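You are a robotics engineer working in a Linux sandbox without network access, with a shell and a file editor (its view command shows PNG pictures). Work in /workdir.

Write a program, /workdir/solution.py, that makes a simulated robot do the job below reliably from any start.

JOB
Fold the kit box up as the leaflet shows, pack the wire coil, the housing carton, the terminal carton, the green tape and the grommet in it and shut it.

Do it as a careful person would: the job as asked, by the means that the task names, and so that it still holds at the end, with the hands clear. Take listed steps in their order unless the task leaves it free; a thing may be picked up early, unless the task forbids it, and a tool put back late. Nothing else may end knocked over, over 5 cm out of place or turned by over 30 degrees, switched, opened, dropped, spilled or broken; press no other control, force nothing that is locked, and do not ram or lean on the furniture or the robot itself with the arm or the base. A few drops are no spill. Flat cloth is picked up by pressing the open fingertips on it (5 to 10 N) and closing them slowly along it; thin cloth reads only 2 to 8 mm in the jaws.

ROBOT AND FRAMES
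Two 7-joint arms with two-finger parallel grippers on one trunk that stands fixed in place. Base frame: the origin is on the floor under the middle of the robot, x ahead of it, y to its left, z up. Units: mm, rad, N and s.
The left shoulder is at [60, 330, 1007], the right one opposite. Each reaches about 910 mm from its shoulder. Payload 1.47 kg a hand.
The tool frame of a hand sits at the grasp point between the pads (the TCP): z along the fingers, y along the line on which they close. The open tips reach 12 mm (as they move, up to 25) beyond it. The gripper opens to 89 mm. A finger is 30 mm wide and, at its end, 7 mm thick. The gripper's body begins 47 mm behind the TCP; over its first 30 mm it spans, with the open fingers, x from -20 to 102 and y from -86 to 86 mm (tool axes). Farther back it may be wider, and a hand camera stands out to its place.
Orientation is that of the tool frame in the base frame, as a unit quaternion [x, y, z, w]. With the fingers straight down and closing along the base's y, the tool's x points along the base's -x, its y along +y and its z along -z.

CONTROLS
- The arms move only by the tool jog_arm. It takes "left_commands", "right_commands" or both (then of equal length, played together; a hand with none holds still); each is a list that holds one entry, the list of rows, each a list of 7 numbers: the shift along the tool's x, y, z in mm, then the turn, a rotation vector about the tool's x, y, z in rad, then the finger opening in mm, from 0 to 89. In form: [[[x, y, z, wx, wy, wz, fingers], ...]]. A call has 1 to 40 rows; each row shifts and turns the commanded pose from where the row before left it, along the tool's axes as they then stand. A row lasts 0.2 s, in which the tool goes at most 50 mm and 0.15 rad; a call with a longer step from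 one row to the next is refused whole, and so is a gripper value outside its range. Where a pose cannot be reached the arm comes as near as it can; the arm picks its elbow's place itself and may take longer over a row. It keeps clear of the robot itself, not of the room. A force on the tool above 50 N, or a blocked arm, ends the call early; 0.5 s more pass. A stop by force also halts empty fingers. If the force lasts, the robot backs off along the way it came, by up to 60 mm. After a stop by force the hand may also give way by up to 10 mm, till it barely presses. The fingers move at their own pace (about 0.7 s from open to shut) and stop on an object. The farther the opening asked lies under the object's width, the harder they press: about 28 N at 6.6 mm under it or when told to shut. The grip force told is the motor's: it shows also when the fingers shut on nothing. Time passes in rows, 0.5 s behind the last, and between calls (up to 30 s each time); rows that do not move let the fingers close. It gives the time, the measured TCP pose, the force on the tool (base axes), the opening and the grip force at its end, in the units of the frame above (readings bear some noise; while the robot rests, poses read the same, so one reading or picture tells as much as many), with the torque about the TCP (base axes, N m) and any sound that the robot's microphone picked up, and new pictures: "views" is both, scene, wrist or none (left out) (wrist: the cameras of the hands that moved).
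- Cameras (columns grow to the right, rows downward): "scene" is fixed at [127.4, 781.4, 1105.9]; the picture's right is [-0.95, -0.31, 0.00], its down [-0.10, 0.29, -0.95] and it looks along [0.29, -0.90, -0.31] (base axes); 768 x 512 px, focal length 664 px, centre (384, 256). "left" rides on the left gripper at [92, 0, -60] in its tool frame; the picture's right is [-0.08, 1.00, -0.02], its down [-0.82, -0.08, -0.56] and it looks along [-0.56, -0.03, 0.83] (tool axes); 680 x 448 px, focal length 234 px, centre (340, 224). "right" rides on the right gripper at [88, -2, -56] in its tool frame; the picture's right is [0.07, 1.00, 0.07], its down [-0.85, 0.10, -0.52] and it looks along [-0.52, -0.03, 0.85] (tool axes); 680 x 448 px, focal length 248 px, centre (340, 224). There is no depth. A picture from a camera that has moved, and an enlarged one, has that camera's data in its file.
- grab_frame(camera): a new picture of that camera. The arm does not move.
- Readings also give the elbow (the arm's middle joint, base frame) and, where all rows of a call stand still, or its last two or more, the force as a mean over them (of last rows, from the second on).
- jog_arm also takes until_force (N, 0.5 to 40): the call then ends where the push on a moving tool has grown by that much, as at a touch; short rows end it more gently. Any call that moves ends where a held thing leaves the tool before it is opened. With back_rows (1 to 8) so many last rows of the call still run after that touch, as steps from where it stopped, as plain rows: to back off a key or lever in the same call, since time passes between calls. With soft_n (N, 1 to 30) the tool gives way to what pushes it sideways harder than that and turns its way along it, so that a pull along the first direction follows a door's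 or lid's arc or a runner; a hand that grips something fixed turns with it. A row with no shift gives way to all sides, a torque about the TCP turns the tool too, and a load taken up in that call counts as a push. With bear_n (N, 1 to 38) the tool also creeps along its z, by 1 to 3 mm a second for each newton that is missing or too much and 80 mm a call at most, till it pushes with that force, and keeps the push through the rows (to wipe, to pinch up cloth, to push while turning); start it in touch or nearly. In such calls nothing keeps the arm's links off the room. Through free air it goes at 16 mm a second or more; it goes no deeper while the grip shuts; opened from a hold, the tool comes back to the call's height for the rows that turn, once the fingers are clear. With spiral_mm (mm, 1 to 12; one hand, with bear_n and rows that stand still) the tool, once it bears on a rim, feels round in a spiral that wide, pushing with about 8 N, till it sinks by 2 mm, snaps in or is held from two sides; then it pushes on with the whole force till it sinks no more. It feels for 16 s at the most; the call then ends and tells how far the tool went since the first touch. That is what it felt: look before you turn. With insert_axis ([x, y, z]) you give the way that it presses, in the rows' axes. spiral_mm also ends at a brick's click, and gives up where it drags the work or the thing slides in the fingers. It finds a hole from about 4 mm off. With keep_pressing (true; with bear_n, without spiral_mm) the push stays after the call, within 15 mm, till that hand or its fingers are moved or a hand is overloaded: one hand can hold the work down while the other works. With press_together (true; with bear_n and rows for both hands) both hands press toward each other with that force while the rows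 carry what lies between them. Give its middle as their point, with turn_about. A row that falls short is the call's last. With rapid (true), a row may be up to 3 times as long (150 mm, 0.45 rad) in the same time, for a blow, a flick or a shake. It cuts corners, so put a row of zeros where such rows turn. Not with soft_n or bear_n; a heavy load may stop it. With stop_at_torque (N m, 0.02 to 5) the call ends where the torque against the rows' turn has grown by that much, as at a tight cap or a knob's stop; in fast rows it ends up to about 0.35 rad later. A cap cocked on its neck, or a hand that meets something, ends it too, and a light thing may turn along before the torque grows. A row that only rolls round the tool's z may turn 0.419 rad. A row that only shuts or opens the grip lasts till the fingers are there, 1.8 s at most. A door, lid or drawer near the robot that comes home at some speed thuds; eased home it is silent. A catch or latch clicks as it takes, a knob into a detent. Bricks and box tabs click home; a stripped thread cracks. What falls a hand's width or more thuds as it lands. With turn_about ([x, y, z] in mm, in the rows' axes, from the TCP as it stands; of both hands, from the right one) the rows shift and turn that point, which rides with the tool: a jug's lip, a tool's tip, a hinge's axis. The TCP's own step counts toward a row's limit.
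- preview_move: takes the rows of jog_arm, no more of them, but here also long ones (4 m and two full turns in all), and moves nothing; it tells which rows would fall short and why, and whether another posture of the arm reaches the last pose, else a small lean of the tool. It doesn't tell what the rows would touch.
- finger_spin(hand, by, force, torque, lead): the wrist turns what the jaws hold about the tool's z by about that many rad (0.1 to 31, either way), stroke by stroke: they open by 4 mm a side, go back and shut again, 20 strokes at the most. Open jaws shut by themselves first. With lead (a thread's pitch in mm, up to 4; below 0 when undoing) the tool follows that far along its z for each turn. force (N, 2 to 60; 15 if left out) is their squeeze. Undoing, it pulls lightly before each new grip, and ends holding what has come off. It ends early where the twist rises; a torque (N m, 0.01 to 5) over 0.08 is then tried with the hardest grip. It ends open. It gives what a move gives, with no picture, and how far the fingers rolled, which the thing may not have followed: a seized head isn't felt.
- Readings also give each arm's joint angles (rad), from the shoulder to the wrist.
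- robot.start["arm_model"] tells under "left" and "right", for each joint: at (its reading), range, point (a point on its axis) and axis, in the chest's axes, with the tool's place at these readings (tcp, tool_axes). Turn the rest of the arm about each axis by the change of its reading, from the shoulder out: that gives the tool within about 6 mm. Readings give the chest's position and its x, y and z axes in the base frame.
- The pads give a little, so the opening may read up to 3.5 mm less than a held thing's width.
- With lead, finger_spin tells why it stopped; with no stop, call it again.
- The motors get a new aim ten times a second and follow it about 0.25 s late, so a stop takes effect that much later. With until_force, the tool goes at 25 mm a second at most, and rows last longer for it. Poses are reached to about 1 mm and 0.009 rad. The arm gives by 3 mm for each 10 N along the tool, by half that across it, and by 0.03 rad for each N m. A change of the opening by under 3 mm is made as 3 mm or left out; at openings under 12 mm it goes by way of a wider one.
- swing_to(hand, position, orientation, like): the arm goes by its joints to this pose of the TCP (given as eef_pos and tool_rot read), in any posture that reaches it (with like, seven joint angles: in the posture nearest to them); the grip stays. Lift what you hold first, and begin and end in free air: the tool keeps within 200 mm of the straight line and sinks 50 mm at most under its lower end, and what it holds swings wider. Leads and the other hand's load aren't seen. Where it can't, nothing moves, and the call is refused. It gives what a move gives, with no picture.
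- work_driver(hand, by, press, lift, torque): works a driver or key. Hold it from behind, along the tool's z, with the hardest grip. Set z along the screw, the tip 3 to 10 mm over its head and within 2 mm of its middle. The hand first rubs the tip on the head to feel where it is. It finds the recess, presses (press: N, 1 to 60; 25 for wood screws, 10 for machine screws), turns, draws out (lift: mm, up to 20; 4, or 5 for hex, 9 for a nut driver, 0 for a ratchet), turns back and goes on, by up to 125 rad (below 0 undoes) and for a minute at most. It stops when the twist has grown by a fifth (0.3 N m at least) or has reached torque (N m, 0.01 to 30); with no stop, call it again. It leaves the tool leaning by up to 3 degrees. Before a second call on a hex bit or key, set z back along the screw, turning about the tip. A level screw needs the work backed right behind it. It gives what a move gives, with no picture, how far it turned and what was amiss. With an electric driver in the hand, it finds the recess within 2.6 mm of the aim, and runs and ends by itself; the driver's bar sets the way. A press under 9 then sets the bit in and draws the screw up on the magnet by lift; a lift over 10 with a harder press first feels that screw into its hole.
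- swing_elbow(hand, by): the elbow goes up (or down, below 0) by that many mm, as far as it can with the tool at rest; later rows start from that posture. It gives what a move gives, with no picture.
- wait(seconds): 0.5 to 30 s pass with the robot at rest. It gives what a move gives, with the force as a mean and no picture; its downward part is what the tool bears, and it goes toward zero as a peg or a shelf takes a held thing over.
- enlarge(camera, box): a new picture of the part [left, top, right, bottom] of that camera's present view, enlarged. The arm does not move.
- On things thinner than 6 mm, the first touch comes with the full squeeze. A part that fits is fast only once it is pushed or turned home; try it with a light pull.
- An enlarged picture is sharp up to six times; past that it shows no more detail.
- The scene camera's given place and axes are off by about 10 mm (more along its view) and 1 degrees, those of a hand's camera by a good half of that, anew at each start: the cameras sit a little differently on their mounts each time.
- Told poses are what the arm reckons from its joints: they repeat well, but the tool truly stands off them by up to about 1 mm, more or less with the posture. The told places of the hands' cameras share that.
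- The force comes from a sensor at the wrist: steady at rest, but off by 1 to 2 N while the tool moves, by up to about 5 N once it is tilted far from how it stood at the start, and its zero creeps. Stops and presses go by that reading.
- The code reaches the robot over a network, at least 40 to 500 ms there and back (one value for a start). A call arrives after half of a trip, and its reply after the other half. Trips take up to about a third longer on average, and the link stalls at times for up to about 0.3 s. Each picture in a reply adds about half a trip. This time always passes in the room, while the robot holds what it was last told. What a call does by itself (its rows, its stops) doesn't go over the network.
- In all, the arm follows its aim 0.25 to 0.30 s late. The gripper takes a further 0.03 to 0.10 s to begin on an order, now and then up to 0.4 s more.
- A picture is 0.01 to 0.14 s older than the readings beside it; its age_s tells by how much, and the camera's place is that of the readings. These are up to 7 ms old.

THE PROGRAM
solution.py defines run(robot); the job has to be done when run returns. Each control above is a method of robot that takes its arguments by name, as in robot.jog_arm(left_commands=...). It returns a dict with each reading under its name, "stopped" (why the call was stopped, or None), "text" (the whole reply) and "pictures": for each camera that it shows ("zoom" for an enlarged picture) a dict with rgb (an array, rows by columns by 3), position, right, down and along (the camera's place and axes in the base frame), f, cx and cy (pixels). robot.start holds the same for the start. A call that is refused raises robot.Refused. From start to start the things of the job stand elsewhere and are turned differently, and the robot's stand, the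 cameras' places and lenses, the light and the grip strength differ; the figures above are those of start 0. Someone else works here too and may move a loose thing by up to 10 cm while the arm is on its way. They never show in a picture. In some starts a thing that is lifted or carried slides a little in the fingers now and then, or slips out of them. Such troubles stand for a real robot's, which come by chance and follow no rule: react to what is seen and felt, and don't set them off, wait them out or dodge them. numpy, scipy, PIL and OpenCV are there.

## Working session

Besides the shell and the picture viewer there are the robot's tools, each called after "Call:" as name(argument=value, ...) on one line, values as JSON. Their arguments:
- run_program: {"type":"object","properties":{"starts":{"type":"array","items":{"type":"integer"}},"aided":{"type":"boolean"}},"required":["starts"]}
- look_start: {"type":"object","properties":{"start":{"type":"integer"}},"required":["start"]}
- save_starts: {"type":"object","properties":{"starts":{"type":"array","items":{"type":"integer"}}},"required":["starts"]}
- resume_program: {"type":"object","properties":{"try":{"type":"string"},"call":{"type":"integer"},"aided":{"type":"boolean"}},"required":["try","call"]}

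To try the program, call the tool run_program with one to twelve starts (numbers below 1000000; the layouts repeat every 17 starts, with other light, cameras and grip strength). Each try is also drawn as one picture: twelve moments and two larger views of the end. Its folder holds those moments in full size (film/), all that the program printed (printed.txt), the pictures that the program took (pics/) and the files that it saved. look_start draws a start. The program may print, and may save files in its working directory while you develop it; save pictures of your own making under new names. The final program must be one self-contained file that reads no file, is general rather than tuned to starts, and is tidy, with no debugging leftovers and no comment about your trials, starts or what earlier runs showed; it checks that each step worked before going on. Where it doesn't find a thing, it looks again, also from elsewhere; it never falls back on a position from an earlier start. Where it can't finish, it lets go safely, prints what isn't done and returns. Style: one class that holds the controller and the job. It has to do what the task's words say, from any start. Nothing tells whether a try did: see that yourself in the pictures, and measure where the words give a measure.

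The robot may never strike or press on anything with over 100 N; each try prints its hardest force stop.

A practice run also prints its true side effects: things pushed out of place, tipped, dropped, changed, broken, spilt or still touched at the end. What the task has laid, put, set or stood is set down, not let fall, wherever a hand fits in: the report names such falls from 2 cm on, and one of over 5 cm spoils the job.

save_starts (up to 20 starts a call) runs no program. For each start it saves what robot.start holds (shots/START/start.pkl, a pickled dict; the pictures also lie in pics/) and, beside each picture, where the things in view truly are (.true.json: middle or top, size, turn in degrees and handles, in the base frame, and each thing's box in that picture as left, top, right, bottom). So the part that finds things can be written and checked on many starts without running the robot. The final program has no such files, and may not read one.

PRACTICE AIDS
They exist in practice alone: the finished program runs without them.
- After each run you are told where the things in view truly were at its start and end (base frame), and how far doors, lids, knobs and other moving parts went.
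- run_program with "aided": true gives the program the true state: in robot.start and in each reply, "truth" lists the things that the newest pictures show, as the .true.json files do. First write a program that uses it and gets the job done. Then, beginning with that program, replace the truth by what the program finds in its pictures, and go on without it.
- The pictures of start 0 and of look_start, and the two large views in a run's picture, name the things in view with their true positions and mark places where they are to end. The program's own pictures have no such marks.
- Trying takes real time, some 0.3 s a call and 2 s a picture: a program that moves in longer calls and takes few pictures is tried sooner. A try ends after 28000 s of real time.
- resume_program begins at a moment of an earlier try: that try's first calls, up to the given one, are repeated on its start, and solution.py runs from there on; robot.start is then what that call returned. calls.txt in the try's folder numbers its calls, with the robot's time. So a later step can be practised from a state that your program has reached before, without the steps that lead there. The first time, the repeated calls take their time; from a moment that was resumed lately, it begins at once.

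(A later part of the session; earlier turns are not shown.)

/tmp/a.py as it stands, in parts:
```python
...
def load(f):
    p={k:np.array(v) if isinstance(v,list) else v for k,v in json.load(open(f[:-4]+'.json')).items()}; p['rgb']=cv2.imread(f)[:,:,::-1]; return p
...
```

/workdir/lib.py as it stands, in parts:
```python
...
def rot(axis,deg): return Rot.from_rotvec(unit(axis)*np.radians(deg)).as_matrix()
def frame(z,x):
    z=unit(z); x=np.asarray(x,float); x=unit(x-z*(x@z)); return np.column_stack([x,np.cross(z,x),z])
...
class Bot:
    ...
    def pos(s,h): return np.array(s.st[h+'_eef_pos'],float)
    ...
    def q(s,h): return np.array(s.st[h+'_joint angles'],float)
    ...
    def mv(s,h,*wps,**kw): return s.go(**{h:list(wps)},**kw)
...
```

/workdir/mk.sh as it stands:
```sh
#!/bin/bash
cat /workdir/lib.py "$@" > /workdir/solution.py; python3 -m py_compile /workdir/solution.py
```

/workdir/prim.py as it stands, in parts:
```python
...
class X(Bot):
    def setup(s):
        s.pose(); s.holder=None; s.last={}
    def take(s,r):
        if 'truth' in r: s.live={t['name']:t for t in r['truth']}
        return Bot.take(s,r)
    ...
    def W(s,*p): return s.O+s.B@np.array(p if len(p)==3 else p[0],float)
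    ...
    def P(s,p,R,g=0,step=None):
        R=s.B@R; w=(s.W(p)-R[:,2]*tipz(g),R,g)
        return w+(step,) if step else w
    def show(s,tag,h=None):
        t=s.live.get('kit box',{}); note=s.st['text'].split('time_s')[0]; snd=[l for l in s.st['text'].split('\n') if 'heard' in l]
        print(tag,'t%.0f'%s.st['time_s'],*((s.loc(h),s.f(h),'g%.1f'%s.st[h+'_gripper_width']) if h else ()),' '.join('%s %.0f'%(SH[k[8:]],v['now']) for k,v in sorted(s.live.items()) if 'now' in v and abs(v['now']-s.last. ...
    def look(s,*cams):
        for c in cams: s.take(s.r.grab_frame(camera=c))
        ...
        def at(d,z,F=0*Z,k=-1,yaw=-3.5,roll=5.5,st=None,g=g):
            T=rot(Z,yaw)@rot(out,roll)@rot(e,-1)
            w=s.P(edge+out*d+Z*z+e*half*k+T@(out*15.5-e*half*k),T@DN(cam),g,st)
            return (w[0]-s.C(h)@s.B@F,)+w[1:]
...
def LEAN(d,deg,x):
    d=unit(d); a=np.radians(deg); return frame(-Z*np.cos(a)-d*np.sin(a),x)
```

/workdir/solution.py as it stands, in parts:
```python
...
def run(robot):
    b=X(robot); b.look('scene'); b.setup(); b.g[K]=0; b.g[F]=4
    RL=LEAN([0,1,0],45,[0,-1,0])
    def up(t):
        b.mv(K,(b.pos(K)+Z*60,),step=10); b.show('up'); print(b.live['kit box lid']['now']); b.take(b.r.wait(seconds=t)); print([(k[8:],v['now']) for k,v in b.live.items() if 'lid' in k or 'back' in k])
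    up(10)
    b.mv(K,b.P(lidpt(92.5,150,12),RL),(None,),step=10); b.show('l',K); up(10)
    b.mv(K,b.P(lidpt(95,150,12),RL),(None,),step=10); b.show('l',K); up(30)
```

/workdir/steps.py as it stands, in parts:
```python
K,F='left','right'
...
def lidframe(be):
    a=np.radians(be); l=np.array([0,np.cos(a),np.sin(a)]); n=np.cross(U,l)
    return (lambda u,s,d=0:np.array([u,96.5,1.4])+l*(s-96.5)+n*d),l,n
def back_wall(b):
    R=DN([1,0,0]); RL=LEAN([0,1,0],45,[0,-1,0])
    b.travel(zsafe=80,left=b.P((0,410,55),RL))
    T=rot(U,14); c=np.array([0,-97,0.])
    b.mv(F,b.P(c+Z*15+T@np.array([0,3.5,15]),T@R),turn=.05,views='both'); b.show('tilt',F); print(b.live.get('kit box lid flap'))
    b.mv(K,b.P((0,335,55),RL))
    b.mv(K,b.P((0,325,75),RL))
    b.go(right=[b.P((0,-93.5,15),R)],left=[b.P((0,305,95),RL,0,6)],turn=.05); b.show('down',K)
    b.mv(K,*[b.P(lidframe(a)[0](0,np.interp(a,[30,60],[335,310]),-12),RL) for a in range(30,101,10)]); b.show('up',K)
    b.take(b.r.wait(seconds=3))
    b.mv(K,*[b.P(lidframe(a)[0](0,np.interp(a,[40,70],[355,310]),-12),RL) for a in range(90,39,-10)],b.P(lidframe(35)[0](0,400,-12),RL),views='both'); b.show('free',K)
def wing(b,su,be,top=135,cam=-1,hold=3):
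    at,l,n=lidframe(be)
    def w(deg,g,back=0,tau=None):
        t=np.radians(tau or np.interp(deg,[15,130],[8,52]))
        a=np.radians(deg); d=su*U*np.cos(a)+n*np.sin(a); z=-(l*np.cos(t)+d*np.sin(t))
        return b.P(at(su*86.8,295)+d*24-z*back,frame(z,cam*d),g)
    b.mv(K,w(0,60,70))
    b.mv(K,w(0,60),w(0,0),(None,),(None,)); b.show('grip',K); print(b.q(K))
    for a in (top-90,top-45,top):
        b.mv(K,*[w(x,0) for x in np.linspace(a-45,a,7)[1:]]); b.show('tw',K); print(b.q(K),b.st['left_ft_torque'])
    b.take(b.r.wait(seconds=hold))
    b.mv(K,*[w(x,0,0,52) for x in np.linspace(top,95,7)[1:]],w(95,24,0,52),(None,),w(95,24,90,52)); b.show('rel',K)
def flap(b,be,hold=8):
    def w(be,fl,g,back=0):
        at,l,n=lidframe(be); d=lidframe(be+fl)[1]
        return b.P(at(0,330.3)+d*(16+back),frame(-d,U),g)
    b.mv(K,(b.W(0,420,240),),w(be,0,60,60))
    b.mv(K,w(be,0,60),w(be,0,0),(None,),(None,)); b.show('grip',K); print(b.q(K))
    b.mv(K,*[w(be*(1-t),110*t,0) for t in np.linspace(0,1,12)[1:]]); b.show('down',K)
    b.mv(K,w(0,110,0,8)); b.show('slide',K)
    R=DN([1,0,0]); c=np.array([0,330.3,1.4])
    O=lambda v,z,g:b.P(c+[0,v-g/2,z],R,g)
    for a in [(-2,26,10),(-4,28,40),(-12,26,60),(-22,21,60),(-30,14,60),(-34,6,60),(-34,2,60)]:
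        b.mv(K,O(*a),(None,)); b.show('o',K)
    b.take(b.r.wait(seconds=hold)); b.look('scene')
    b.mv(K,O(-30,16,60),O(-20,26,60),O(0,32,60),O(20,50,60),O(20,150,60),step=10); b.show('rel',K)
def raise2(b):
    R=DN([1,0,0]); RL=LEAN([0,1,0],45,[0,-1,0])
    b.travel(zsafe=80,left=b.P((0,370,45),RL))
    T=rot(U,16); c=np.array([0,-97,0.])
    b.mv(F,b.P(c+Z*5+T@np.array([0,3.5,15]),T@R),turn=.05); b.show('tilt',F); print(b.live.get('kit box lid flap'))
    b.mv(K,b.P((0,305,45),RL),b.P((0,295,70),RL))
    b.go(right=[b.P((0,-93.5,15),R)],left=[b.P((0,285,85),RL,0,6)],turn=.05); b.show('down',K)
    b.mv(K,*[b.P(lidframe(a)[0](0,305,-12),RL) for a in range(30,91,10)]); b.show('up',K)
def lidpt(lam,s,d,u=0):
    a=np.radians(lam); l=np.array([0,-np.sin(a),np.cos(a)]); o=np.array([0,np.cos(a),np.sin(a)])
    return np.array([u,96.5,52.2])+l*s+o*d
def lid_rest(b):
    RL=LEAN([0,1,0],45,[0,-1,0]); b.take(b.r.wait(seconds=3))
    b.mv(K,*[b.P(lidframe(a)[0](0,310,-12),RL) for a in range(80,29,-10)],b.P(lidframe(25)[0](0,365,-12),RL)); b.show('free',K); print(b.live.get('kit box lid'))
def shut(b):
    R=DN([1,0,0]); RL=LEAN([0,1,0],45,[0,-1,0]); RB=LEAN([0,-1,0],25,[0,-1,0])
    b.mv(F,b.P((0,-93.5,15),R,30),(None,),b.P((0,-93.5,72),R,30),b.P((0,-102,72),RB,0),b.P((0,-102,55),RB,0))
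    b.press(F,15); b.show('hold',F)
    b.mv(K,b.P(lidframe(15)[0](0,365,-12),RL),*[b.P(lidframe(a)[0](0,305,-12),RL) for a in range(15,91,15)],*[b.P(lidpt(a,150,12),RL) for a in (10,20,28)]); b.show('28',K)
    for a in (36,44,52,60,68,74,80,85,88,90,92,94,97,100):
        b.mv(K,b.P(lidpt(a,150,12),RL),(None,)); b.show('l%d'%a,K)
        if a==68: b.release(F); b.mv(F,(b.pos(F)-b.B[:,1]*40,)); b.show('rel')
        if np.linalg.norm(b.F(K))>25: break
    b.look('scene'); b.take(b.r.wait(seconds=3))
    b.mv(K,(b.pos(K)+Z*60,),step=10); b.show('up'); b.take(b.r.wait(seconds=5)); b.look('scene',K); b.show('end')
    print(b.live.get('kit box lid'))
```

```bash
cd /workdir; python3 - <<'E'
s=open('steps.py').read()
s=s.replace("at(su*86.8,295)+d*24","at(su*86.8,298)+d*29")
i=s.index("    b.mv(K,*[w(be*(1-t),110*t,0)"); j=s.index('def raise2')
s=s[:i]+'''    b.mv(K,*[w(be+(3-be)*t,top*t,0) for t in np.linspace(0,1,14)[1:]]); b.show('down',K); print(b.q(K),b.st['left_ft_torque'])
    b.take(b.r.wait(seconds=hold))
    b.mv(K,*[w(3+(20-3)*t,top*(1-.4*t),0) for t in np.linspace(0,1,7)[1:]],w(20,top*.6,24),(None,),w(20,top*.6,24,70)); b.show('rel',K); print(b.live.get('kit box lid'))
'''+s[j:]
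s=s.replace("def flap(b,be,hold=8):","def flap(b,be,hold=8,top=135):")
s=s.replace("b.P((0,-102,72),RB,0),b.P((0,-102,55),RB,0)","b.P((0,-99,72),RB,0),b.P((0,-99,56),RB,0)").replace("RB=LEAN([0,-1,0],25,[0,-1,0])","RB=LEAN([0,-1,0],22,[0,-1,0])")
s=s.replace("if a==68:","if a==85:").replace("(36,44,52,60,68,74,80,85,88,90,92,94,97,100)","(44,52,60,68,74,80,85,88,92)")
s+='''    b.mv(K,b.P(lidpt(95,150,12),RL),(None,),step=10); b.show('l',K)
    b.mv(K,(b.pos(K)+Z*60,),step=10); b.take(b.r.wait(seconds=10)); b.show('end')
'''
s=s.replace("b.look('scene'); b.take(b.r.wait(seconds=3))\n","pass\n").replace("b.look('scene',K); b.show('end')","b.look('scene'); b.show('end')")
open('steps.py','w').write(s)
E
cat > exp/r.py <<'E'
def run(robot):
    b=X(robot); b.setup(); b.g[K]=0; b.g[F]=0
    b.B=rot(Z,-7.7); b.O=np.array([492,-119.6,741.3])
    b.mv(K,(b.W(0,400,220),))
    wing(b,-1,33,top=147,hold=8); wing(b,1,32,top=137,hold=8); flap(b,32); raise2(b); lid_rest(b); shut(b)
E
./mk.sh prim.py steps.py exp/r.py
```

```text
(no output)
```

Call:
resume_program(try="037_start6", call=90, aided=true)

```text
start 6: the program ran to its end; ended at 325 s after 39 calls; force stops 0; side effects: kit box roll is still touched; picture: runs/045_start6/film.png
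truly, at the start (base frame, mm): kit box middle [480.0, -121.0, 743.0], turned -10.0 degrees; wire coil middle [689.0, -198.0, 750.0]; kit box inside top [480.0, -120.0, 744.0], turned -10.0 degrees; housing carton middle [555.0, 378.0, 756.0], turned 58.0 degrees; terminal carton middle [589.0, -448.0, 755.0], turned 42.0 degrees; green tape middle [369.0, -362.0, 750.0], turned 28.0 degrees; grommet middle [632.0, 497.0, 754.0], turned 156.0 degrees; kit box front wall middle [458.0, -242.0, 743.0], turned to -0.0 degrees (shut 90.0, open 0.0); kit box left front ear middle [343.0, -221.0, 743.0], turned to -0.0 degrees (shut 90.0, open 0.0); kit box wall top middle [453.0, -270.0, 743.0], turned to -0.0 degrees (shut 90.0, open 0.0); kit box inner wall middle [448.0, -298.0, 743.0], turned to 0.0 degrees (shut 90.0, open 0.0); kit box left side middle [364.0, -100.0, 743.0], turned to 0.0 degrees (shut 90.0, open 0.0); kit box left lid wing middle [418.0, 137.0, 743.0], turned to 0.0 degrees (shut 90.0, open 0.0); kit box left back ear middle [386.0, 19.0, 743.0], turned to 0.0 degrees (shut 90.0, open 0.0); kit box right front ear middle [573.0, -263.0, 743.0], turned to -0.0 degrees (shut 90.0, open 0.0); kit box right side middle [595.0, -142.0, 743.0], turned to 0.0 degrees (shut 90.0, open 0.0)
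truly, at the end (base frame, mm): kit box middle [495.0, -123.0, 743.0], turned -8.0 degrees; wire coil middle [689.0, -198.0, 750.0]; kit box inside top [496.0, -121.0, 744.0], turned -8.0 degrees; housing carton middle [555.0, 378.0, 756.0], turned 58.0 degrees; terminal carton middle [589.0, -448.0, 755.0], turned 42.0 degrees; green tape middle [369.0, -362.0, 750.0], turned 28.0 degrees; grommet middle [632.0, 497.0, 754.0], turned 156.0 degrees; kit box wall top middle [482.0, -215.0, 794.0], turned to 87.9 degrees (shut 90.0, open 0.0); kit box front wall middle [482.0, -219.0, 768.0], turned to 90.2 degrees (shut 90.0, open 0.0); kit box inner wall middle [483.0, -211.0, 769.0], turned to 91.3 degrees (shut 90.0, open 0.0); kit box left front ear middle [420.0, -207.0, 769.0], turned to 89.7 degrees (shut 90.0, open 0.0); kit box right front ear middle [544.0, -224.0, 769.0], turned to 89.7 degrees (shut 90.0, open 0.0); kit box left side middle [405.0, -110.0, 768.0], turned to 89.2 degrees (shut 90.0, open 0.0); kit box right side middle [586.0, -136.0, 768.0], turned to 89.2 degrees (shut 90.0, open 0.0); kit box left back ear middle [446.0, -20.0, 769.0], turned to 86.3 degrees (shut 90.0, open 0.0); kit box right back ear middle [572.0, -38.0, 769.0], turned to 86.9 degrees (shut 90.0, open 0.0)
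truly, parts that move: kit box front wall turns from 90 (shut) to 0 (open) degrees: -0 at the start, -0 to 90.5 on the way, 90.2 at the end; kit box left front ear turns from 90 (shut) to 0 (open) degrees: -0 at the start, -0 to 90.2 on the way, 89.7 at the end; kit box wall top turns from 90 (shut) to 0 (open) degrees: -0 at the start, -0 to 89.7 on the way, 87.9 at the end; kit box inner wall turns from 90 (shut) to 0 (open) degrees: 0 at the start, 0 to 91.3 on the way, 91.3 at the end; kit box left side turns from 90 (shut) to 0 (open) degrees: 0 at the start, 0 to 89.2 on the way, 89.2 at the end; kit box left lid wing turns from 90 (shut) to 0 (open) degrees: 0 at the start, 0 to 144.3 on the way, 85.3 at the end; kit box left back ear turns from 90 (shut) to 0 (open) degrees: 0 at the start, 0 to 86.3 on the way, 86.3 at the end; kit box right front ear turns from 90 (shut) to 0 (open) degrees: -0 at the start, -0 to 90.1 on the way, 89.7 at the end
 box [ 1. -1.  3.] -8.0 1
[ 0.4  0.6 -0.2  1.5  0.4  1.8  2.1] [-0.44, -0.79, -0.4]
rel t220 [-77.4 257.8 224.2] [ 0.1  0.9 -0.3] g24.1 lw 85 lid -1 flap -1
grip t225 [116.4 267.6 107.6] [0.1 0.7 0.4] g2.8 
[ 0.1  0.9 -0.3  1.3  1.1  1.6  2.5]
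tw t228 [108.1 256.4 125.7] [0.5 0.1 0.6] g3.1 lid 2 rw 46
[ 0.2  0.8 -0.2  1.2  0.9  1.6  1.9] [-0.31, 0.0, 0.47]
tw t231 [ 87.  252.1 132.4] [-0.  -1.4  0.4] g3.1 lid 6 rw 91
[ 0.5  0.4 -0.3  1.7  0.6  1.   1.3] [-0.48, 0.18, 0.13]
tw t234 [ 65.9 258.7 124.7] [0.8 2.1 2.6] g3.1 lid 4 rw 136
[0.4 0.2 0.1 2.3 1.3 0.  0.2] [-0.25, 0.35, -0.26]
rel t246 [ 78.7 262.6 222.2] [ 0.2  0.7 -0.6] g24.1 lid -1 rw 80
grip t252 [  0.2 308.  133.8] [-0.2 -0.4 -0.1] g2.8 
[ 0.2  0.4 -0.4  2.   1.1  1.5 -0.9]
down t258 [  0.8 318.8  25.1] [-0.4  1.2 -0.7] g3.1 flap 135
[ 1.2  0.8 -0.6  1.8 -0.3  1.1  0.7] [-0.1, -0.17, -0.03]
rel t269 [  0.7 300.5 167.1] [ 0.   1.3 -0.5] g24.1 flap 79
{'name': 'kit box lid', 'centre': [523.0, 116.0, 764.0], 'moves': 'turns', 'axis': [0.99, -0.13, 0.0], 'pivot': [511.0, 26.0, 751.0], 'now': -1.3, 'shut_open': [90.0, 0.0]}
tilt t275 [  0.6 -97.4  19.8] [ 0.1 -0.1 -0.6] g9.1 lbe 86 box [ 1. -4. 35.] -7.0 16
{'name': 'kit box lid flap', 'centre': [530.0, 177.0, 916.0], 'handles': [[530.0, 174.0, 929.0]], 'moves': 'turns', 'axis': [0.99, -0.13, 0.01], 'pivot': [531.0, 181.0, 895.0], 'now': 79.3, 'shut_open': [90.0, 0.0]}
down t278 [  0.5 285.8  85.6] [-0.2  0.4 -0.1] g0.0 lid 1
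up t280 [  1.2 109.2 211.1] [-0.1  1.6  0. ] g0.0 lid 8 box [ 0. -0.  4.] -7.0 1
free t286 [  0.6 345.7 104.3] [0.  0.7 0. ] g0.0 lid -1
{'name': 'kit box lid', 'centre': [520.0, 104.0, 804.0], 'moves': 'turns', 'axis': [0.99, -0.12, 0.0], 'pivot': [510.0, 21.0, 765.0], 'now': -0.7, 'shut_open': [90.0, 0.0]}
hold t292 [ -1.  -99.5  53.6] [ 0.4  0.6 14.7] g0.0 
28 t296 [  1.4  37.1 191.9] [-0.6  1.8  0.5] g0.0 lid 24 box [ 0. -1.  3.] -7.0 1
l44 t297 [  1.1   2.6 170.6] [0.1 0.9 0.8] g0.0 lid 39
l52 t298 [  2.8  -9.9 168.8] [-6.9 10.7 17.4] g0.0 lid 41 rw 78 box [ 0. -1.  6.] -7.0 2
l60 t299 [ 10.6 -14.6 166.8] [-9.6 23.5 36.4] g0.0  box [ 8. -7.  5.] -10.0 2
up t302 lid 30 top 88 box [ 4. -3.  2.] -8.0 0
end t308  box [ 4. -3.  2.] -8.0 0
{'name': 'kit box lid', 'centre': [506.0, -50.0, 879.0], 'moves': 'turns', 'axis': [0.99, -0.14, 0.0], 'pivot': [510.0, -19.0, 793.0], 'now': 30.2, 'shut_open': [90.0, 0.0]}
l t312 [  1.4 -53.3  52.9] [-0.4  0.8  0.1] g0.0 BW 33 rbe 87 box [ 4. -3.  2.] -8.0 0
end t325  box [ 3. -3.  2.] -8.0 0
```

```bash
cd /workdir && head -12 runs/045_start6/printed.txt
```

```text
grip t198 [-115.   264.9  111.8] [ 0.  -0.9  0.6] g2.8 FW 90 in 91 lfe 90 LS 89 rfe 90 RS 90 top 90
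[ 0.6  0.  -0.7  2.6  1.2  1.1 -1. ]
tw t202 [-102.1  251.5  132.9] [-0.6 -1.6 -0.1] g3.1 lw 57 lid 2
[ 0.6 -0.3 -0.4  2.7  0.9  0.6  0.4] [-0.31, 0.04, -0.41]
tw t205 [-80.  250.5 136.1] [-0.4 -1.1  0.7] g2.8 lw 102 lid 7
[ 0.5  0.  -0.2  2.2  0.4  1.   1.6] [-0.58, -0.08, -0.03]
tw t207 [-61.3 259.9 125.4] [-2.6  4.1  2.8] g3.1 lw 144 lid 4 flap -14 box [ 1. -1.  3.] -8.0 1
[ 0.4  0.6 -0.2  1.5  0.4  1.8  2.1] [-0.44, -0.79, -0.4]
rel t220 [-77.4 257.8 224.2] [ 0.1  0.9 -0.3] g24.1 lw 85 lid -1 flap -1
grip t225 [116.4 267.6 107.6] [0.1 0.7 0.4] g2.8 
[ 0.1  0.9 -0.3  1.3  1.1  1.6  2.5]
tw t228 [108.1 256.4 125.7] [0.5 0.1 0.6] g3.1 lid 2 rw 46
```

```bash
cd /workdir; python3 - <<'E'
s=open('steps.py').read()
i=s.index('def wing('); j=s.index('def flap(')
s=s[:i]+'''def wing(b,su,be,top=150,cam=-1,hold=10,T=52,r=29,s=298):
    at,l,n=lidframe(be)
    def w(deg,g,back=0,tau=None):
        t=np.radians(tau or np.interp(deg,[15,130],[8,T]))
        a=np.radians(deg); d=su*U*np.cos(a)+n*np.sin(a); z=-(l*np.cos(t)+d*np.sin(t))
        return b.P(at(su*86.8,s)+d*r-z*back,frame(z,cam*d),g)
    b.mv(K,w(0,60,70))
    b.mv(K,w(0,60),w(0,0),(None,),(None,)); b.show('grip',K)
    b.mv(K,*[w(x,0) for x in np.linspace(0,135,19)[1:]]); b.show('tw',K); print(b.st['left_ft_torque'])
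    for a in range(145,top+1,5):
        b.mv(K,w(a,0)); b.show('tw%d'%a,K); print(b.st['left_ft_torque'],[v['now'] for k,v in b.live.items() if 'wing' in k])
    b.take(b.r.wait(seconds=hold))
    b.mv(K,*[w(x,0,0,T) for x in np.linspace(top,95,7)[1:]],w(95,24,0,T),(None,),w(95,24,90,T)); b.show('rel',K)
'''+s[j:]
s=s.replace("if np.linalg.norm(b.F(K))>25: break","if np.linalg.norm(b.F(K))>15: return")
open('steps.py','w').write(s)
E
cat > exp/r.py <<'E'
def run(robot):
    b=X(robot); b.setup(); b.g[K]=0; b.g[F]=0
    b.B=rot(Z,-7.7); b.O=np.array([492,-119.6,741.3])
    b.mv(K,(b.W(0,400,220),))
    wing(b,-1,33,top=155,T=42,r=29,s=301); wing(b,1,32,top=155,T=65,r=31,s=296); flap(b,32); raise2(b); lid_rest(b); shut(b)
E
sed -i "s/; print(b.live.get('kit box lid flap'))//; s/; print(b.live.get('kit box lid'))//" steps.py; ./mk.sh prim.py steps.py exp/r.py
```

```text
(no output)
```

Call:
resume_program(try="037_start6", call=90, aided=true)

```text
start 6: the program ran to its end; ended at 335 s after 49 calls; force stops 0; side effects: none; picture: runs/046_start6/film.png
truly, at the start (base frame, mm): kit box middle [480.0, -121.0, 743.0], turned -10.0 degrees; wire coil middle [689.0, -198.0, 750.0]; kit box inside top [480.0, -120.0, 744.0], turned -10.0 degrees; housing carton middle [555.0, 378.0, 756.0], turned 58.0 degrees; terminal carton middle [589.0, -448.0, 755.0], turned 42.0 degrees; green tape middle [369.0, -362.0, 750.0], turned 28.0 degrees; grommet middle [632.0, 497.0, 754.0], turned 156.0 degrees; kit box front wall middle [458.0, -242.0, 743.0], turned to -0.0 degrees (shut 90.0, open 0.0); kit box left front ear middle [343.0, -221.0, 743.0], turned to -0.0 degrees (shut 90.0, open 0.0); kit box wall top middle [453.0, -270.0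, 743.0], turned to -0.0 degrees (shut 90.0, open 0.0); kit box inner wall middle [448.0, -298.0, 743.0], turned to 0.0 degrees (shut 90.0, open 0.0); kit box left side middle [364.0, -100.0, 743.0], turned to 0.0 degrees (shut 90.0, open 0.0); kit box left lid wing middle [418.0, 137.0, 743.0], turned to 0.0 degrees (shut 90.0, open 0.0); kit box left back ear middle [386.0, 19.0, 743.0], turned to 0.0 degrees (shut 90.0, open 0.0); kit box right front ear middle [573.0, -263.0, 743.0], turned to -0.0 degrees (shut 90.0, open 0.0); kit box right side middle [595.0, -142.0, 743.0], turned to 0.0 degrees (shut 90.0, open 0.0)
truly, at the end (base frame, mm): kit box middle [494.0, -119.0, 743.0], turned -8.0 degrees; wire coil middle [689.0, -198.0, 750.0]; kit box inside top [494.0, -117.0, 744.0], turned -8.0 degrees; housing carton middle [555.0, 378.0, 756.0], turned 58.0 degrees; terminal carton middle [589.0, -448.0, 755.0], turned 42.0 degrees; green tape middle [369.0, -362.0, 750.0], turned 28.0 degrees; grommet middle [632.0, 497.0, 754.0], turned 156.0 degrees; kit box wall top middle [482.0, -211.0, 794.0], turned to 88.7 degrees (shut 90.0, open 0.0); kit box front wall middle [481.0, -215.0, 768.0], turned to 89.4 degrees (shut 90.0, open 0.0); kit box lid middle [495.0, -113.0, 791.0], turned to 92.3 degrees (shut 90.0, open 0.0); kit box inner wall middle [482.0, -208.0, 769.0], turned to 90.5 degrees (shut 90.0, open 0.0); kit box lid flap middle [483.0, -204.0, 766.0], turned to 87.8 degrees (shut 90.0, open 0.0); kit box right front ear middle [543.0, -220.0, 768.0], turned to 89.6 degrees (shut 90.0, open 0.0); kit box left front ear middle [420.0, -203.0, 769.0], turned to 89.6 degrees (shut 90.0, open 0.0); kit box right lid wing middle [581.0, -128.0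, 770.0], turned to 88.0 degrees (shut 90.0, open 0.0); kit box right side middle [585.0, -131.0, 768.0], turned to 90.0 degrees (shut 90.0, open 0.0)
truly, parts that move: kit box front wall turns from 90 (shut) to 0 (open) degrees: -0 at the start, -0 to 90 on the way, 89.4 at the end; kit box left front ear turns from 90 (shut) to 0 (open) degrees: -0 at the start, -0 to 89.6 on the way, 89.6 at the end; kit box wall top turns from 90 (shut) to 0 (open) degrees: -0 at the start, -0 to 89.7 on the way, 88.7 at the end; kit box inner wall turns from 90 (shut) to 0 (open) degrees: 0 at the start, 0 to 91 on the way, 90.5 at the end; kit box left side turns from 90 (shut) to 0 (open) degrees: 0 at the start, 0 to 89.2 on the way, 89.2 at the end; kit box left lid wing turns from 90 (shut) to 0 (open) degrees: 0 at the start, 0 to 148.1 on the way, 88.3 at the end; kit box left back ear turns from 90 (shut) to 0 (open) degrees: 0 at the start, 0 to 86.3 on the way, 86.1 at the end; kit box right front ear turns from 90 (shut) to 0 (open) degrees: -0 at the start, -0 to 89.6 on the way, 89.6 at the end
. -1.  3.] -8.0 1
[-0.28, -0.68, -0.39] [147.7]
tw155 t204 [-58.6 263.9 125.1] [-3.7  6.8  5.3] g3.5 lid 5 flap -33 box [ 2. -2.  6.] -8.0 3
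[-0.51, -1.37, -1.08] [148.1]
rel t219 [-77.5 276.9 224.2] [ 0.2  0.9 -0.1] g24.1 lw 88 lid -1 flap -17 box [-1.  0.  4.] -7.0 1
grip t224 [119.  266.3 106.4] [-0.3 -0.6  0. ] g2.8  box [-0.  1.  4.] -7.0 1
tw t232 [ 66.4 255.8 125.8] [-0.8  1.6  1.7] g3.1 lid 4 rw 134 box [-1. -1.  3.] -7.0 1
[-0.27, 0.32, -0.24]
tw145 t233 [ 63.5 257.7 122. ] [0.7 2.5 2.2] g3.1 rw 144 box [ 0. -0.  3.] -7.0 1
[-0.12, 0.3, -0.22] [144.3]
tw150 t234 [ 62.1 261.3 118.4] [1.8 3.1 3. ] g3.5  box [ 0. -0.  3.] -8.0 1
[-0.09, 1.12, 0.71] [144.6]
tw155 t234 [ 62.  265.5 115.7] [4.  3.9 4.5] g5.2 lid 7 box [ 1. -0.  7.] -8.0 3
[-0.13, 1.65, 1.78] [143.1]
rel t250 [ 79.2 239.7 222.4] [ 0.3  1.  -0.9] g24.1 lid -1 rw 85 box [-0.  1.  4.] -7.0 1
grip t256 [  1.7 308.8 133.6] [-0.3  0.5  0.3] g3.1 flap -0 box [ 0. -0.  4.] -7.0 1
[ 0.4  0.5 -0.6  2.   1.2  1.5 -0.9]
down t262 [  1.  319.1  23.9] [ 1.9  1.3 -1.2] g3.1 flap 136 box [-1.  0.  4.] -7.0 1
[ 1.4  1.  -0.9  1.8 -0.   1.1  0.5] [-0.05, 0.01, 0.58]
rel t273 [  1.8 301.2 165.4] [-0.4  1.  -0.9] g24.1 flap 80 box [ 0. -0.  4.] -8.0 1
tilt t279 [  0.7 -97.8  20.2] [ 0.  -0.3 -0.5] g9.1 lbe 86 box [ 1. -4. 35.] -8.0 16
down t282 [  2.  286.4  85. ] [-0.3  1.  -0.5] g0.0 lid 1 box [ 1. -0.  4.] -8.0 1
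up t284 [  2.3 109.8 210.6] [-0.5  1.1  0. ] g0.0 lid 8 box [ 0. -0.  5.] -8.0 1
free t290 [  1.8 346.  103.7] [ 0.1  0.5 -0.1] g0.0 lid -1 box [ 0. -0.  4.] -7.0 1
hold t296 [ -0.8 -99.5  53.3] [-1.1 -1.  15.9] g0.0 
28 t300 [  1.8  38.3 191. ] [0.3 1.6 0.5] g0.0 lid 24
l44 t302 [  2.1   3.3 169.7] [0.4 1.1 0.8] g0.0 lid 39
l52 t302 [  1.9 -13.  155. ] [-0.7  1.6  0.4] g0.0 lid 47 rw 88
l60 t304 [  2.  -25.5 138.9] [0.3 1.3 1. ] g0.0 lid 56
l68 t304 [  2.4 -36.3 120.3] [-0.4  1.   1. ] g0.0 lid 65
l74 t306 [  3.1 -41.9 106.6] [0.8 2.7 2.4] g0.0 lid 71 flap 94
l80 t307 [  1.5 -47.9  90.7] [-0.2  0.2  0. ] g0.0 lid 79 flap 100
l85 t308 [  2.7 -49.8  79.2] [-0.7  2.5  3.2] g0.0 lid 84 flap 102
rel t310 flap 93
l88 t311 [  2.6 -51.8  70.9] [0.2 0.3 1. ] g0.0 lid 88
l92 t312 [  2.  -52.1  59.6] [0.3 1.5 1.3] g0.0 lid 92 flap 88
up t314 
end t320 
{'name': 'kit box lid', 'centre': [493.0, -113.0, 790.0], 'moves': 'turns', 'axis': [0.99, -0.13, 0.0], 'pivot': [505.0, -22.0, 794.0], 'now': 92.2, 'shut_open': [90.0, 0.0]}
l t322 [  4.5 -53.6  59.4] [-1.6  2.5 10.8] g0.0  box [3. 1. 2.] -8.0 0
end t335
```

```bash
cd /workdir && cp steps.py steps_046.py; cat dump.py
```

```text
import json,sys,glob
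for s in map(int,sys.argv[1:]):
    d={}
    for f in glob.glob(f'shots/{s}/pics/*.true.json'):
        for t in json.load(open(f))['things']:
            t.pop('box',None); d[t['name']]=t
    print('== start',s)
    for k in sorted(d): print({a:b for a,b in d[k].items()})
```

Call:
save_starts(starts=[17,18,19,20,21,22,23,24,25,26,27,28,29,30,31,32,33,40,57,74])

```text
shots/17: start.pkl, pics/000_scene.true.json, pics/000_right.true.json, pics/000_left.true.json
shots/18: start.pkl, pics/000_scene.true.json, pics/000_right.true.json, pics/000_left.true.json
shots/19: start.pkl, pics/000_scene.true.json, pics/000_right.true.json, pics/000_left.true.json
shots/20: start.pkl, pics/000_scene.true.json, pics/000_right.true.json, pics/000_left.true.json
shots/21: start.pkl, pics/000_scene.true.json, pics/000_right.true.json, pics/000_left.true.json
shots/22: start.pkl, pics/000_scene.true.json, pics/000_right.true.json, pics/000_left.true.json
shots/23: start.pkl, pics/000_scene.true.json, pics/000_right.true.json, pics/000_left.true.json
shots/24: start.pkl, pics/000_scene.true.json, pics/000_right.true.json, pics/000_left.true.json
shots/25: start.pkl, pics/000_scene.true.json, pics/000_right.true.json, pics/000_left.true.json
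shots/26: start.pkl, pics/000_scene.true.json, pics/000_right.true.json, pics/000_left.true.json
shots/27: start.pkl, pics/000_scene.true.json, pics/000_right.true.json, pics/000_left.true.json
shots/28: start.pkl, pics/000_scene.true.json, pics/000_right.true.json, pics/000_left.true.json
shots/29: start.pkl, pics/000_scene.true.json, pics/000_right.true.json, pics/000_left.true.json
shots/30: start.pkl, pics/000_scene.true.json, pics/000_right.true.json, pics/000_left.true.json
shots/31: start.pkl, pics/000_scene.true.json, pics/000_right.true.json, pics/000_left.true.json
shots/32: start.pkl, pics/000_scene.true.json, pics/000_right.true.json, pics/000_left.true.json
shots/33: start.pkl, pics/000_scene.true.json, pics/000_right.true.json, pics/000_left.true.json
shots/40: start.pkl, pics/000_scene.true.json, pics/000_right.true.json, pics/000_left.true.json
shots/57: start.pkl, pics/000_scene.true.json, pics/000_right.true.json, pics/000_left.true.json
shots/74: start.pkl, pics/000_scene.true.json, pics/000_right.true.json, pics/000_left.true.json
```

```bash
cd /workdir && cat > tab.py <<'E'
import json,sys,glob,os,pickle
def truth(s):
    d={}
    for f in glob.glob(f'/workdir/shots/{s}/pics/*.true.json'):
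        for t in json.load(open(f))['things']: d[t['name']]=t
    return d
if __name__=='__main__':
  S=sorted(map(int,os.listdir('shots')),key=lambda s:(s%17,s))
  for s in S:
    d=truth(s); b=d.get('kit box')
    o='%2d box %s'%(s,'%d,%d,%d y%d'%(*b['centre'],b['yaw']) if b else '-')
    for k in ('wire coil','housing carton','terminal carton','green tape','grommet'):
        t=d.get(k); o+=' |'+(' %d,%d %s'%(*t['centre'][:2],'x'.join('%d'%a for a in t['size']))+(' T%d'%t['tilt'] if t['tilt'] else '') if t else ' -')
    print(o,[k for k in d if not k.startswith('kit') and k not in('wire coil','housing carton','terminal carton','green tape','grommet')] or '')
E
python3 tab.py
```

```text
Traceback (most recent call last):
  File "/workdir/tab.py", line 13, in <module>
    t=d.get(k); o+=' |'+(' %d,%d %s'%(*t['centre'][:2],'x'.join('%d'%a for a in t['size']))+(' T%d'%t['tilt'] if t['tilt'] else '') if t else ' -')
                                                                                ~^^^^^^^^
KeyError: 'size'
```

```bash
cd /workdir && sed -i "s/for a in t\['size'\]/for a in t.get('size',[])/; s/if t\['tilt'\] else/if t.get('tilt') else/" tab.py && python3 tab.py; python3 dump.py 23 | grep -v "kit box"
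```

```text
 0 box 412,-158,746 y0 | 481,-420  | 346,311 68x47x30 | 435,-504 66x45x28 | 450,293 52x52x20 | 533,-550 40x40x26 
17 box 412,-158,746 y0 | 481,-420  | 346,311 68x47x30 | 435,-504 66x45x28 | 451,292 52x52x20 | 533,-551 40x40x26 
 1 box 516,-93,744 y45 | 699,-403  | 433,-319 66x45x31 | 460,356 58x39x27 | 466,-395 54x54x19 | 595,370 42x42x25 
18 box 516,-93,744 y45 | 699,-403  | 433,-319 66x45x31 | 460,356 58x39x27 | 466,-395 54x54x19 | 595,370 42x42x25 
 2 box 533,-202,735 y-17 | 719,-567  | 651,191 66x45x31 | 534,-542 64x44x26 | 436,-467 50x50x20 | 432,13 43x43x28 
19 box 533,-202,735 y-17 | 719,-567  | 651,191 66x45x31 | 534,-542 64x44x26 | 436,-467 50x50x20 | 432,13 43x43x28 
 3 box 632,-16,739 y14 | 782,-339  | 647,395 75x51x32 | 592,-336 58x40x28 | 503,-273 53x53x19 | 424,349 43x43x24 
20 box 632,-16,739 y14 | 782,-339  | 647,395 75x51x32 | 592,-336 58x40x28 | 503,-273 53x53x19 | 424,349 43x43x24 
 4 box 556,-80,750 y23 | 608,-414  | 492,-360 67x46x31 | 645,347 65x44x24 | 809,-270 55x55x19 | 517,314 43x43x27 
21 box 556,-80,750 y23 | 608,-414  | 492,-360 67x46x31 | 645,347 65x44x24 | 809,-270 55x55x19 | 517,314 43x43x27 
 5 box 552,-131,741 y1 | 787,-381  | 712,313 75x52x31 | 438,-343 62x42x26 | 542,-540 57x57x20 | 448,308 40x40x25 
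22 box 552,-131,741 y1 | 787,-381  | 712,313 75x52x31 | 438,-343 62x42x26 | 542,-540 57x57x20 | 448,308 40x40x25 
 6 box 480,-121,743 y-10 | 689,-198  | 555,378 69x47x30 | 589,-448 59x40x28 | 369,-362 52x52x18 | 632,497 43x43x25 
23 box 480,-121,743 y-10 | 689,-197  | 555,379 69x47x30 | 589,-448 59x40x28 | 369,-362 52x52x18 | 632,497 43x43x25 
40 box 480,-121,743 y-10 | 689,-197  | 555,379 69x47x30 | 589,-448 59x40x28 | 369,-362 52x52x18 | 632,497 43x43x25 
57 box 480,-121,743 y-10 | 689,-198  | 555,378 69x47x30 | 589,-448 59x40x28 | 369,-362 52x52x18 | 632,497 43x43x25 
74 box 480,-121,743 y-10 | 689,-198  | 555,378 69x47x30 | 589,-448 59x40x28 | 369,-362 52x52x18 | 632,497 43x43x25 
 7 box 580,-76,734 y3 | 751,-288  | 676,358 67x46x30 | 443,-284 64x44x27 | 461,-438 56x56x20 | 830,240 39x39x28 
24 box 580,-76,734 y3 | 751,-288  | 676,358 67x46x30 | 443,-284 64x44x27 | 461,-438 56x56x20 | 830,240 39x39x28 
 8 box 621,25,740 y50 | 732,-230  | 656,462 73x50x28 | 494,496 62x42x26 | 592,-418 55x55x19 | 584,-265 45x45x27 
25 box 621,25,740 y50 | 732,-230  | 656,462 73x50x28 | 494,496 62x42x26 | 592,-418 55x55x19 | 584,-265 45x45x27 
 9 box 565,-165,732 y10 | 582,-501  | 472,242 73x50x30 | 449,-457 60x41x28 | 357,155 58x58x19 | 392,-245 39x39x28 
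26 box 565,-165,732 y10 | 582,-501  | 472,242 73x50x30 | 449,-457 60x41x28 | 357,155 58x58x19 | 392,-245 39x39x28 
10 box 640,-122,733 y0 | 808,-368  | 557,-382 72x49x32 | 754,329 61x41x27 | 532,347 55x55x19 | 662,-473 41x41x27 
27 box 640,-122,733 y0 | 808,-368  | 557,-382 72x49x32 | 754,329 61x41x27 | 532,347 55x55x19 | 662,-473 41x41x27 
11 box 457,-83,739 y-10 | 693,-482  | 404,-389 75x51x28 | 503,-369 57x39x25 | 423,374 58x58x19 | 379,298 39x39x25 
28 box 457,-83,739 y-10 | 693,-482  | 404,-389 75x51x28 | 503,-369 57x39x25 | 423,374 58x58x19 | 379,298 39x39x25 
12 box 536,-253,737 y13 | 345,-465  | 602,209 65x45x28 | 444,-530 58x40x27 | 588,-518 54x54x18 | 760,51 40x40x25 
29 box 536,-253,737 y13 | 345,-465  | 602,209 65x45x28 | 444,-530 58x40x27 | 588,-518 54x54x18 | 760,51 40x40x25 
13 box 619,151,746 y174 | 726,-273  | 430,286 71x49x30 | 598,488 57x39x25 | 662,-431 50x50x18 | 540,-267 45x45x28 
30 box 619,151,746 y174 | 726,-273  | 430,286 71x49x30 | 598,488 57x39x25 | 662,-431 50x50x18 | 540,-267 45x45x28 
14 box 519,-129,737 y11 | 743,-302  | 486,390 73x50x30 | 545,-481 60x41x27 | 391,-397 54x54x20 | 602,238 39x39x26 
31 box 519,-129,737 y11 | 743,-302  | 486,390 73x50x30 | 545,-482 60x41x27 | 391,-397 54x54x20 | 602,238 39x39x26 
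15 box 511,-156,747 y-6 | 481,-417  | 499,319 65x44x31 | 474,-532 65x44x27 | 725,-414 55x55x18 | 379,48 44x44x28 
32 box 511,-156,747 y-6 | 481,-417  | 499,319 65x44x31 | 474,-532 65x44x27 | 725,-414 55x55x18 | 379,48 44x44x28 
16 box 611,30,743 y-7 | 495,-406  | 528,-311 72x49x30 | 632,476 61x41x27 | 663,-335 50x50x18 | 477,353 45x45x28 
33 box 611,30,743 y-7 | 495,-406  | 528,-311 72x49x30 | 632,476 61x41x27 | 663,-335 50x50x18 | 477,353 45x45x28 
== start 23
{'name': 'green tape', 'centre': [369.0, -362.0, 750.0], 'size': [52.0, 52.0, 18.0], 'yaw': 28.0, 'tilt': 0, 'foot_top_z': [741.0, 759.0]}
{'name': 'grommet', 'centre': [632.0, 497.0, 754.0], 'size': [43.0, 43.0, 25.0], 'yaw': 156.0, 'tilt': 0, 'foot_top_z': [741.0, 766.0]}
{'name': 'housing carton', 'centre': [555.0, 379.0, 756.0], 'size': [69.0, 47.0, 30.0], 'yaw': 58.0, 'tilt': 0, 'foot_top_z': [741.0, 771.0]}
{'name': 'terminal carton', 'centre': [589.0, -448.0, 755.0], 'size': [59.0, 40.0, 28.0], 'yaw': 42.0, 'tilt': 0, 'foot_top_z': [741.0, 769.0]}
{'name': 'wire coil', 'centre': [689.0, -197.0, 750.0], 'corners': [[652.0, -208.0, 757.0], [702.0, -232.0, 757.0], [722.0, -181.0, 757.0], [681.0, -161.0, 757.0]], 'top_z': 759.0}
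```

```bash
cd /workdir; python3 - <<'E'
import pickle,numpy as np
np.set_printoptions(precision=2,suppress=True,linewidth=200)
for s in list(range(17))+[23,40]:
    d=pickle.load(open(f'shots/{s}/start.pkl','rb'))
    print(s,*[(np.array(d[h+'_eef_pos']).round(),np.array(d[h+'_tool_rot']).round(2),round(d[h+'_joint angles'][6],1),round(d['pictures'][h]['f'])) for h in('left','right')],d['chest position'])
print(d.keys()); print({k:v for k,v in d['pictures']['left'].items() if k!='rgb'})
E
```

```text
0 (array([ 389.,   46., 1086.]), array([0., 1., 0., 0.]), -2.4, 234) (array([ 189., -594.,  979.]), array([0., 1., 0., 0.]), 2.1, 248) [-0.2, 0.1, 1007.0]
1 (array([ 384.,   78., 1066.]), array([0., 1., 0., 0.]), -2.5, 244) (array([ 517., -258.,  996.]), array([ 0.,  1.,  0., -0.]), -2.5, 267) [0.0, 0.1, 1007.0]
2 (array([ 391.,   25., 1076.]), array([0., 1., 0., 0.]), -2.4, 256) (array([ 402., -499., 1057.]), array([0., 1., 0., 0.]), 2.4, 266) [0.0, 0.0, 1007.2]
3 (array([ 373.,  116., 1071.]), array([0., 1., 0., 0.]), -2.5, 270) (array([ 552., -300., 1018.]), array([ 0.,  1.,  0., -0.]), -2.5, 228) [-0.1, 0.0, 1006.9]
4 (array([ 444.,  129., 1053.]), array([0., 1., 0., 0.]), -2.6, 262) (array([ 454., -217., 1050.]), array([0., 1., 0., 0.]), -2.4, 273) [0.1, -0.0, 1007.0]
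5 (array([ 389.,   45., 1058.]), array([0., 1., 0., 0.]), -2.4, 273) (array([ 473., -406., 1080.]), array([-0.,  1.,  0.,  0.]), 2.8, 279) [-0.0, -0.0, 1007.1]
6 (array([ 380.,   97., 1074.]), array([0., 1., 0., 0.]), -2.5, 253) (array([ 421., -193., 1040.]), array([0., 1., 0., 0.]), -2.5, 259) [0.1, 0.1, 1007.0]
7 (array([ 452.,   99., 1040.]), array([-0.,  1.,  0.,  0.]), -2.6, 256) (array([ 417., -202., 1039.]), array([0., 1., 0., 0.]), -2.5, 256) [0.1, 0.2, 1007.1]
8 (array([ 468.,  257., 1024.]), array([0., 1., 0., 0.]), -2.4, 249) (array([ 556., -219.,  979.]), array([0., 1., 0., 0.]), -2.6, 254) [-0.1, -0.1, 1006.9]
9 (array([ 390.,   37., 1070.]), array([-0.,  1.,  0.,  0.]), -2.4, 269) (array([ 456., -357.,  989.]), array([ 0.,  1.,  0., -0.]), -2.6, 274) [0.1, 0.2, 1006.9]
10 (array([ 449.,  108., 1050.]), array([ 0.,  1.,  0., -0.]), -2.6, 255) (array([ 383., -260., 1055.]), array([-0.,  1.,  0.,  0.]), -2.5, 229) [0.1, -0.2, 1006.8]
11 (array([ 458.,   69., 1036.]), array([-0.,  1.,  0.,  0.]), -2.6, 239) (array([ 428., -286., 1054.]), array([0., 1., 0., 0.]), -2.5, 261) [-0.0, 0.1, 1007.1]
12 (array([462., -30., 977.]), array([0., 1., 0., 0.]), -2.4, 250) (array([ 415., -495., 1073.]), array([-0.,  1.,  0.,  0.]), 2.5, 279) [0.2, 0.1, 1006.9]
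13 (array([ 432.,  164., 1043.]), array([0., 1., 0., 0.]), -2.6, 233) (array([ 432., -167.,  996.]), array([0., 1., 0., 0.]), -2.6, 245) [-0.0, 0.2, 1006.9]
14 (array([ 456.,   81., 1012.]), array([0., 1., 0., 0.]), -2.6, 228) (array([ 366., -284., 1077.]), array([0., 1., 0., 0.]), -2.4, 243) [-0.1, 0.1, 1007.1]
15 (array([ 463.,   16., 1055.]), array([0., 1., 0., 0.]), -2.5, 267) (array([ 437., -468., 1024.]), array([-0.,  1., -0., -0.]), 2.6, 226) [-0.1, -0.2, 1007.1]
16 (array([ 427.,  179., 1006.]), array([0., 1., 0., 0.]), -2.5, 236) (array([ 426., -180., 1041.]), array([0., 1., 0., 0.]), -2.5, 235) [-0.0, -0.2, 1007.1]
23 (array([ 447.,  120., 1059.]), array([0., 1., 0., 0.]), -2.6, 275) (array([ 468., -252., 1004.]), array([0., 1., 0., 0.]), -2.7, 260) [0.0, 0.0, 1007.0]
40 (array([ 450.,  103., 1026.]), array([ 0.,  1.,  0., -0.]), -2.6, 268) (array([ 394., -242., 1045.]), array([ 0.,  1.,  0., -0.]), -2.6, 247) [-0.1, -0.0, 1007.0]
dict_keys(['stopped', 'text', 'time_s', 'left_eef_pos', 'left_tool_rot', 'left_ft_force', 'left_ft_torque', 'left_gripper_width', 'left_grip_force', 'left_joint angles', 'left_elbow', 'right_eef_pos', 'right_tool_rot', 'right_ft_force', 'right_ft_torque', 'right_gripper_width', 'right_grip_force', 'right_joint angles', 'right_elbow', 'chest position', 'chest axes', 'pictures', 'arm_model'])
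{'position': array([ 364.7,  107.5, 1082.1]), 'right': array([-0.06,  1.  , -0.07]), 'down': array([0.83, 0.09, 0.56]), 'along': array([ 0.56, -0.02, -0.83]), 'f': 267.5, 'cx': 340.0, 'cy': 224.0, 'age_s': 0.077}
```

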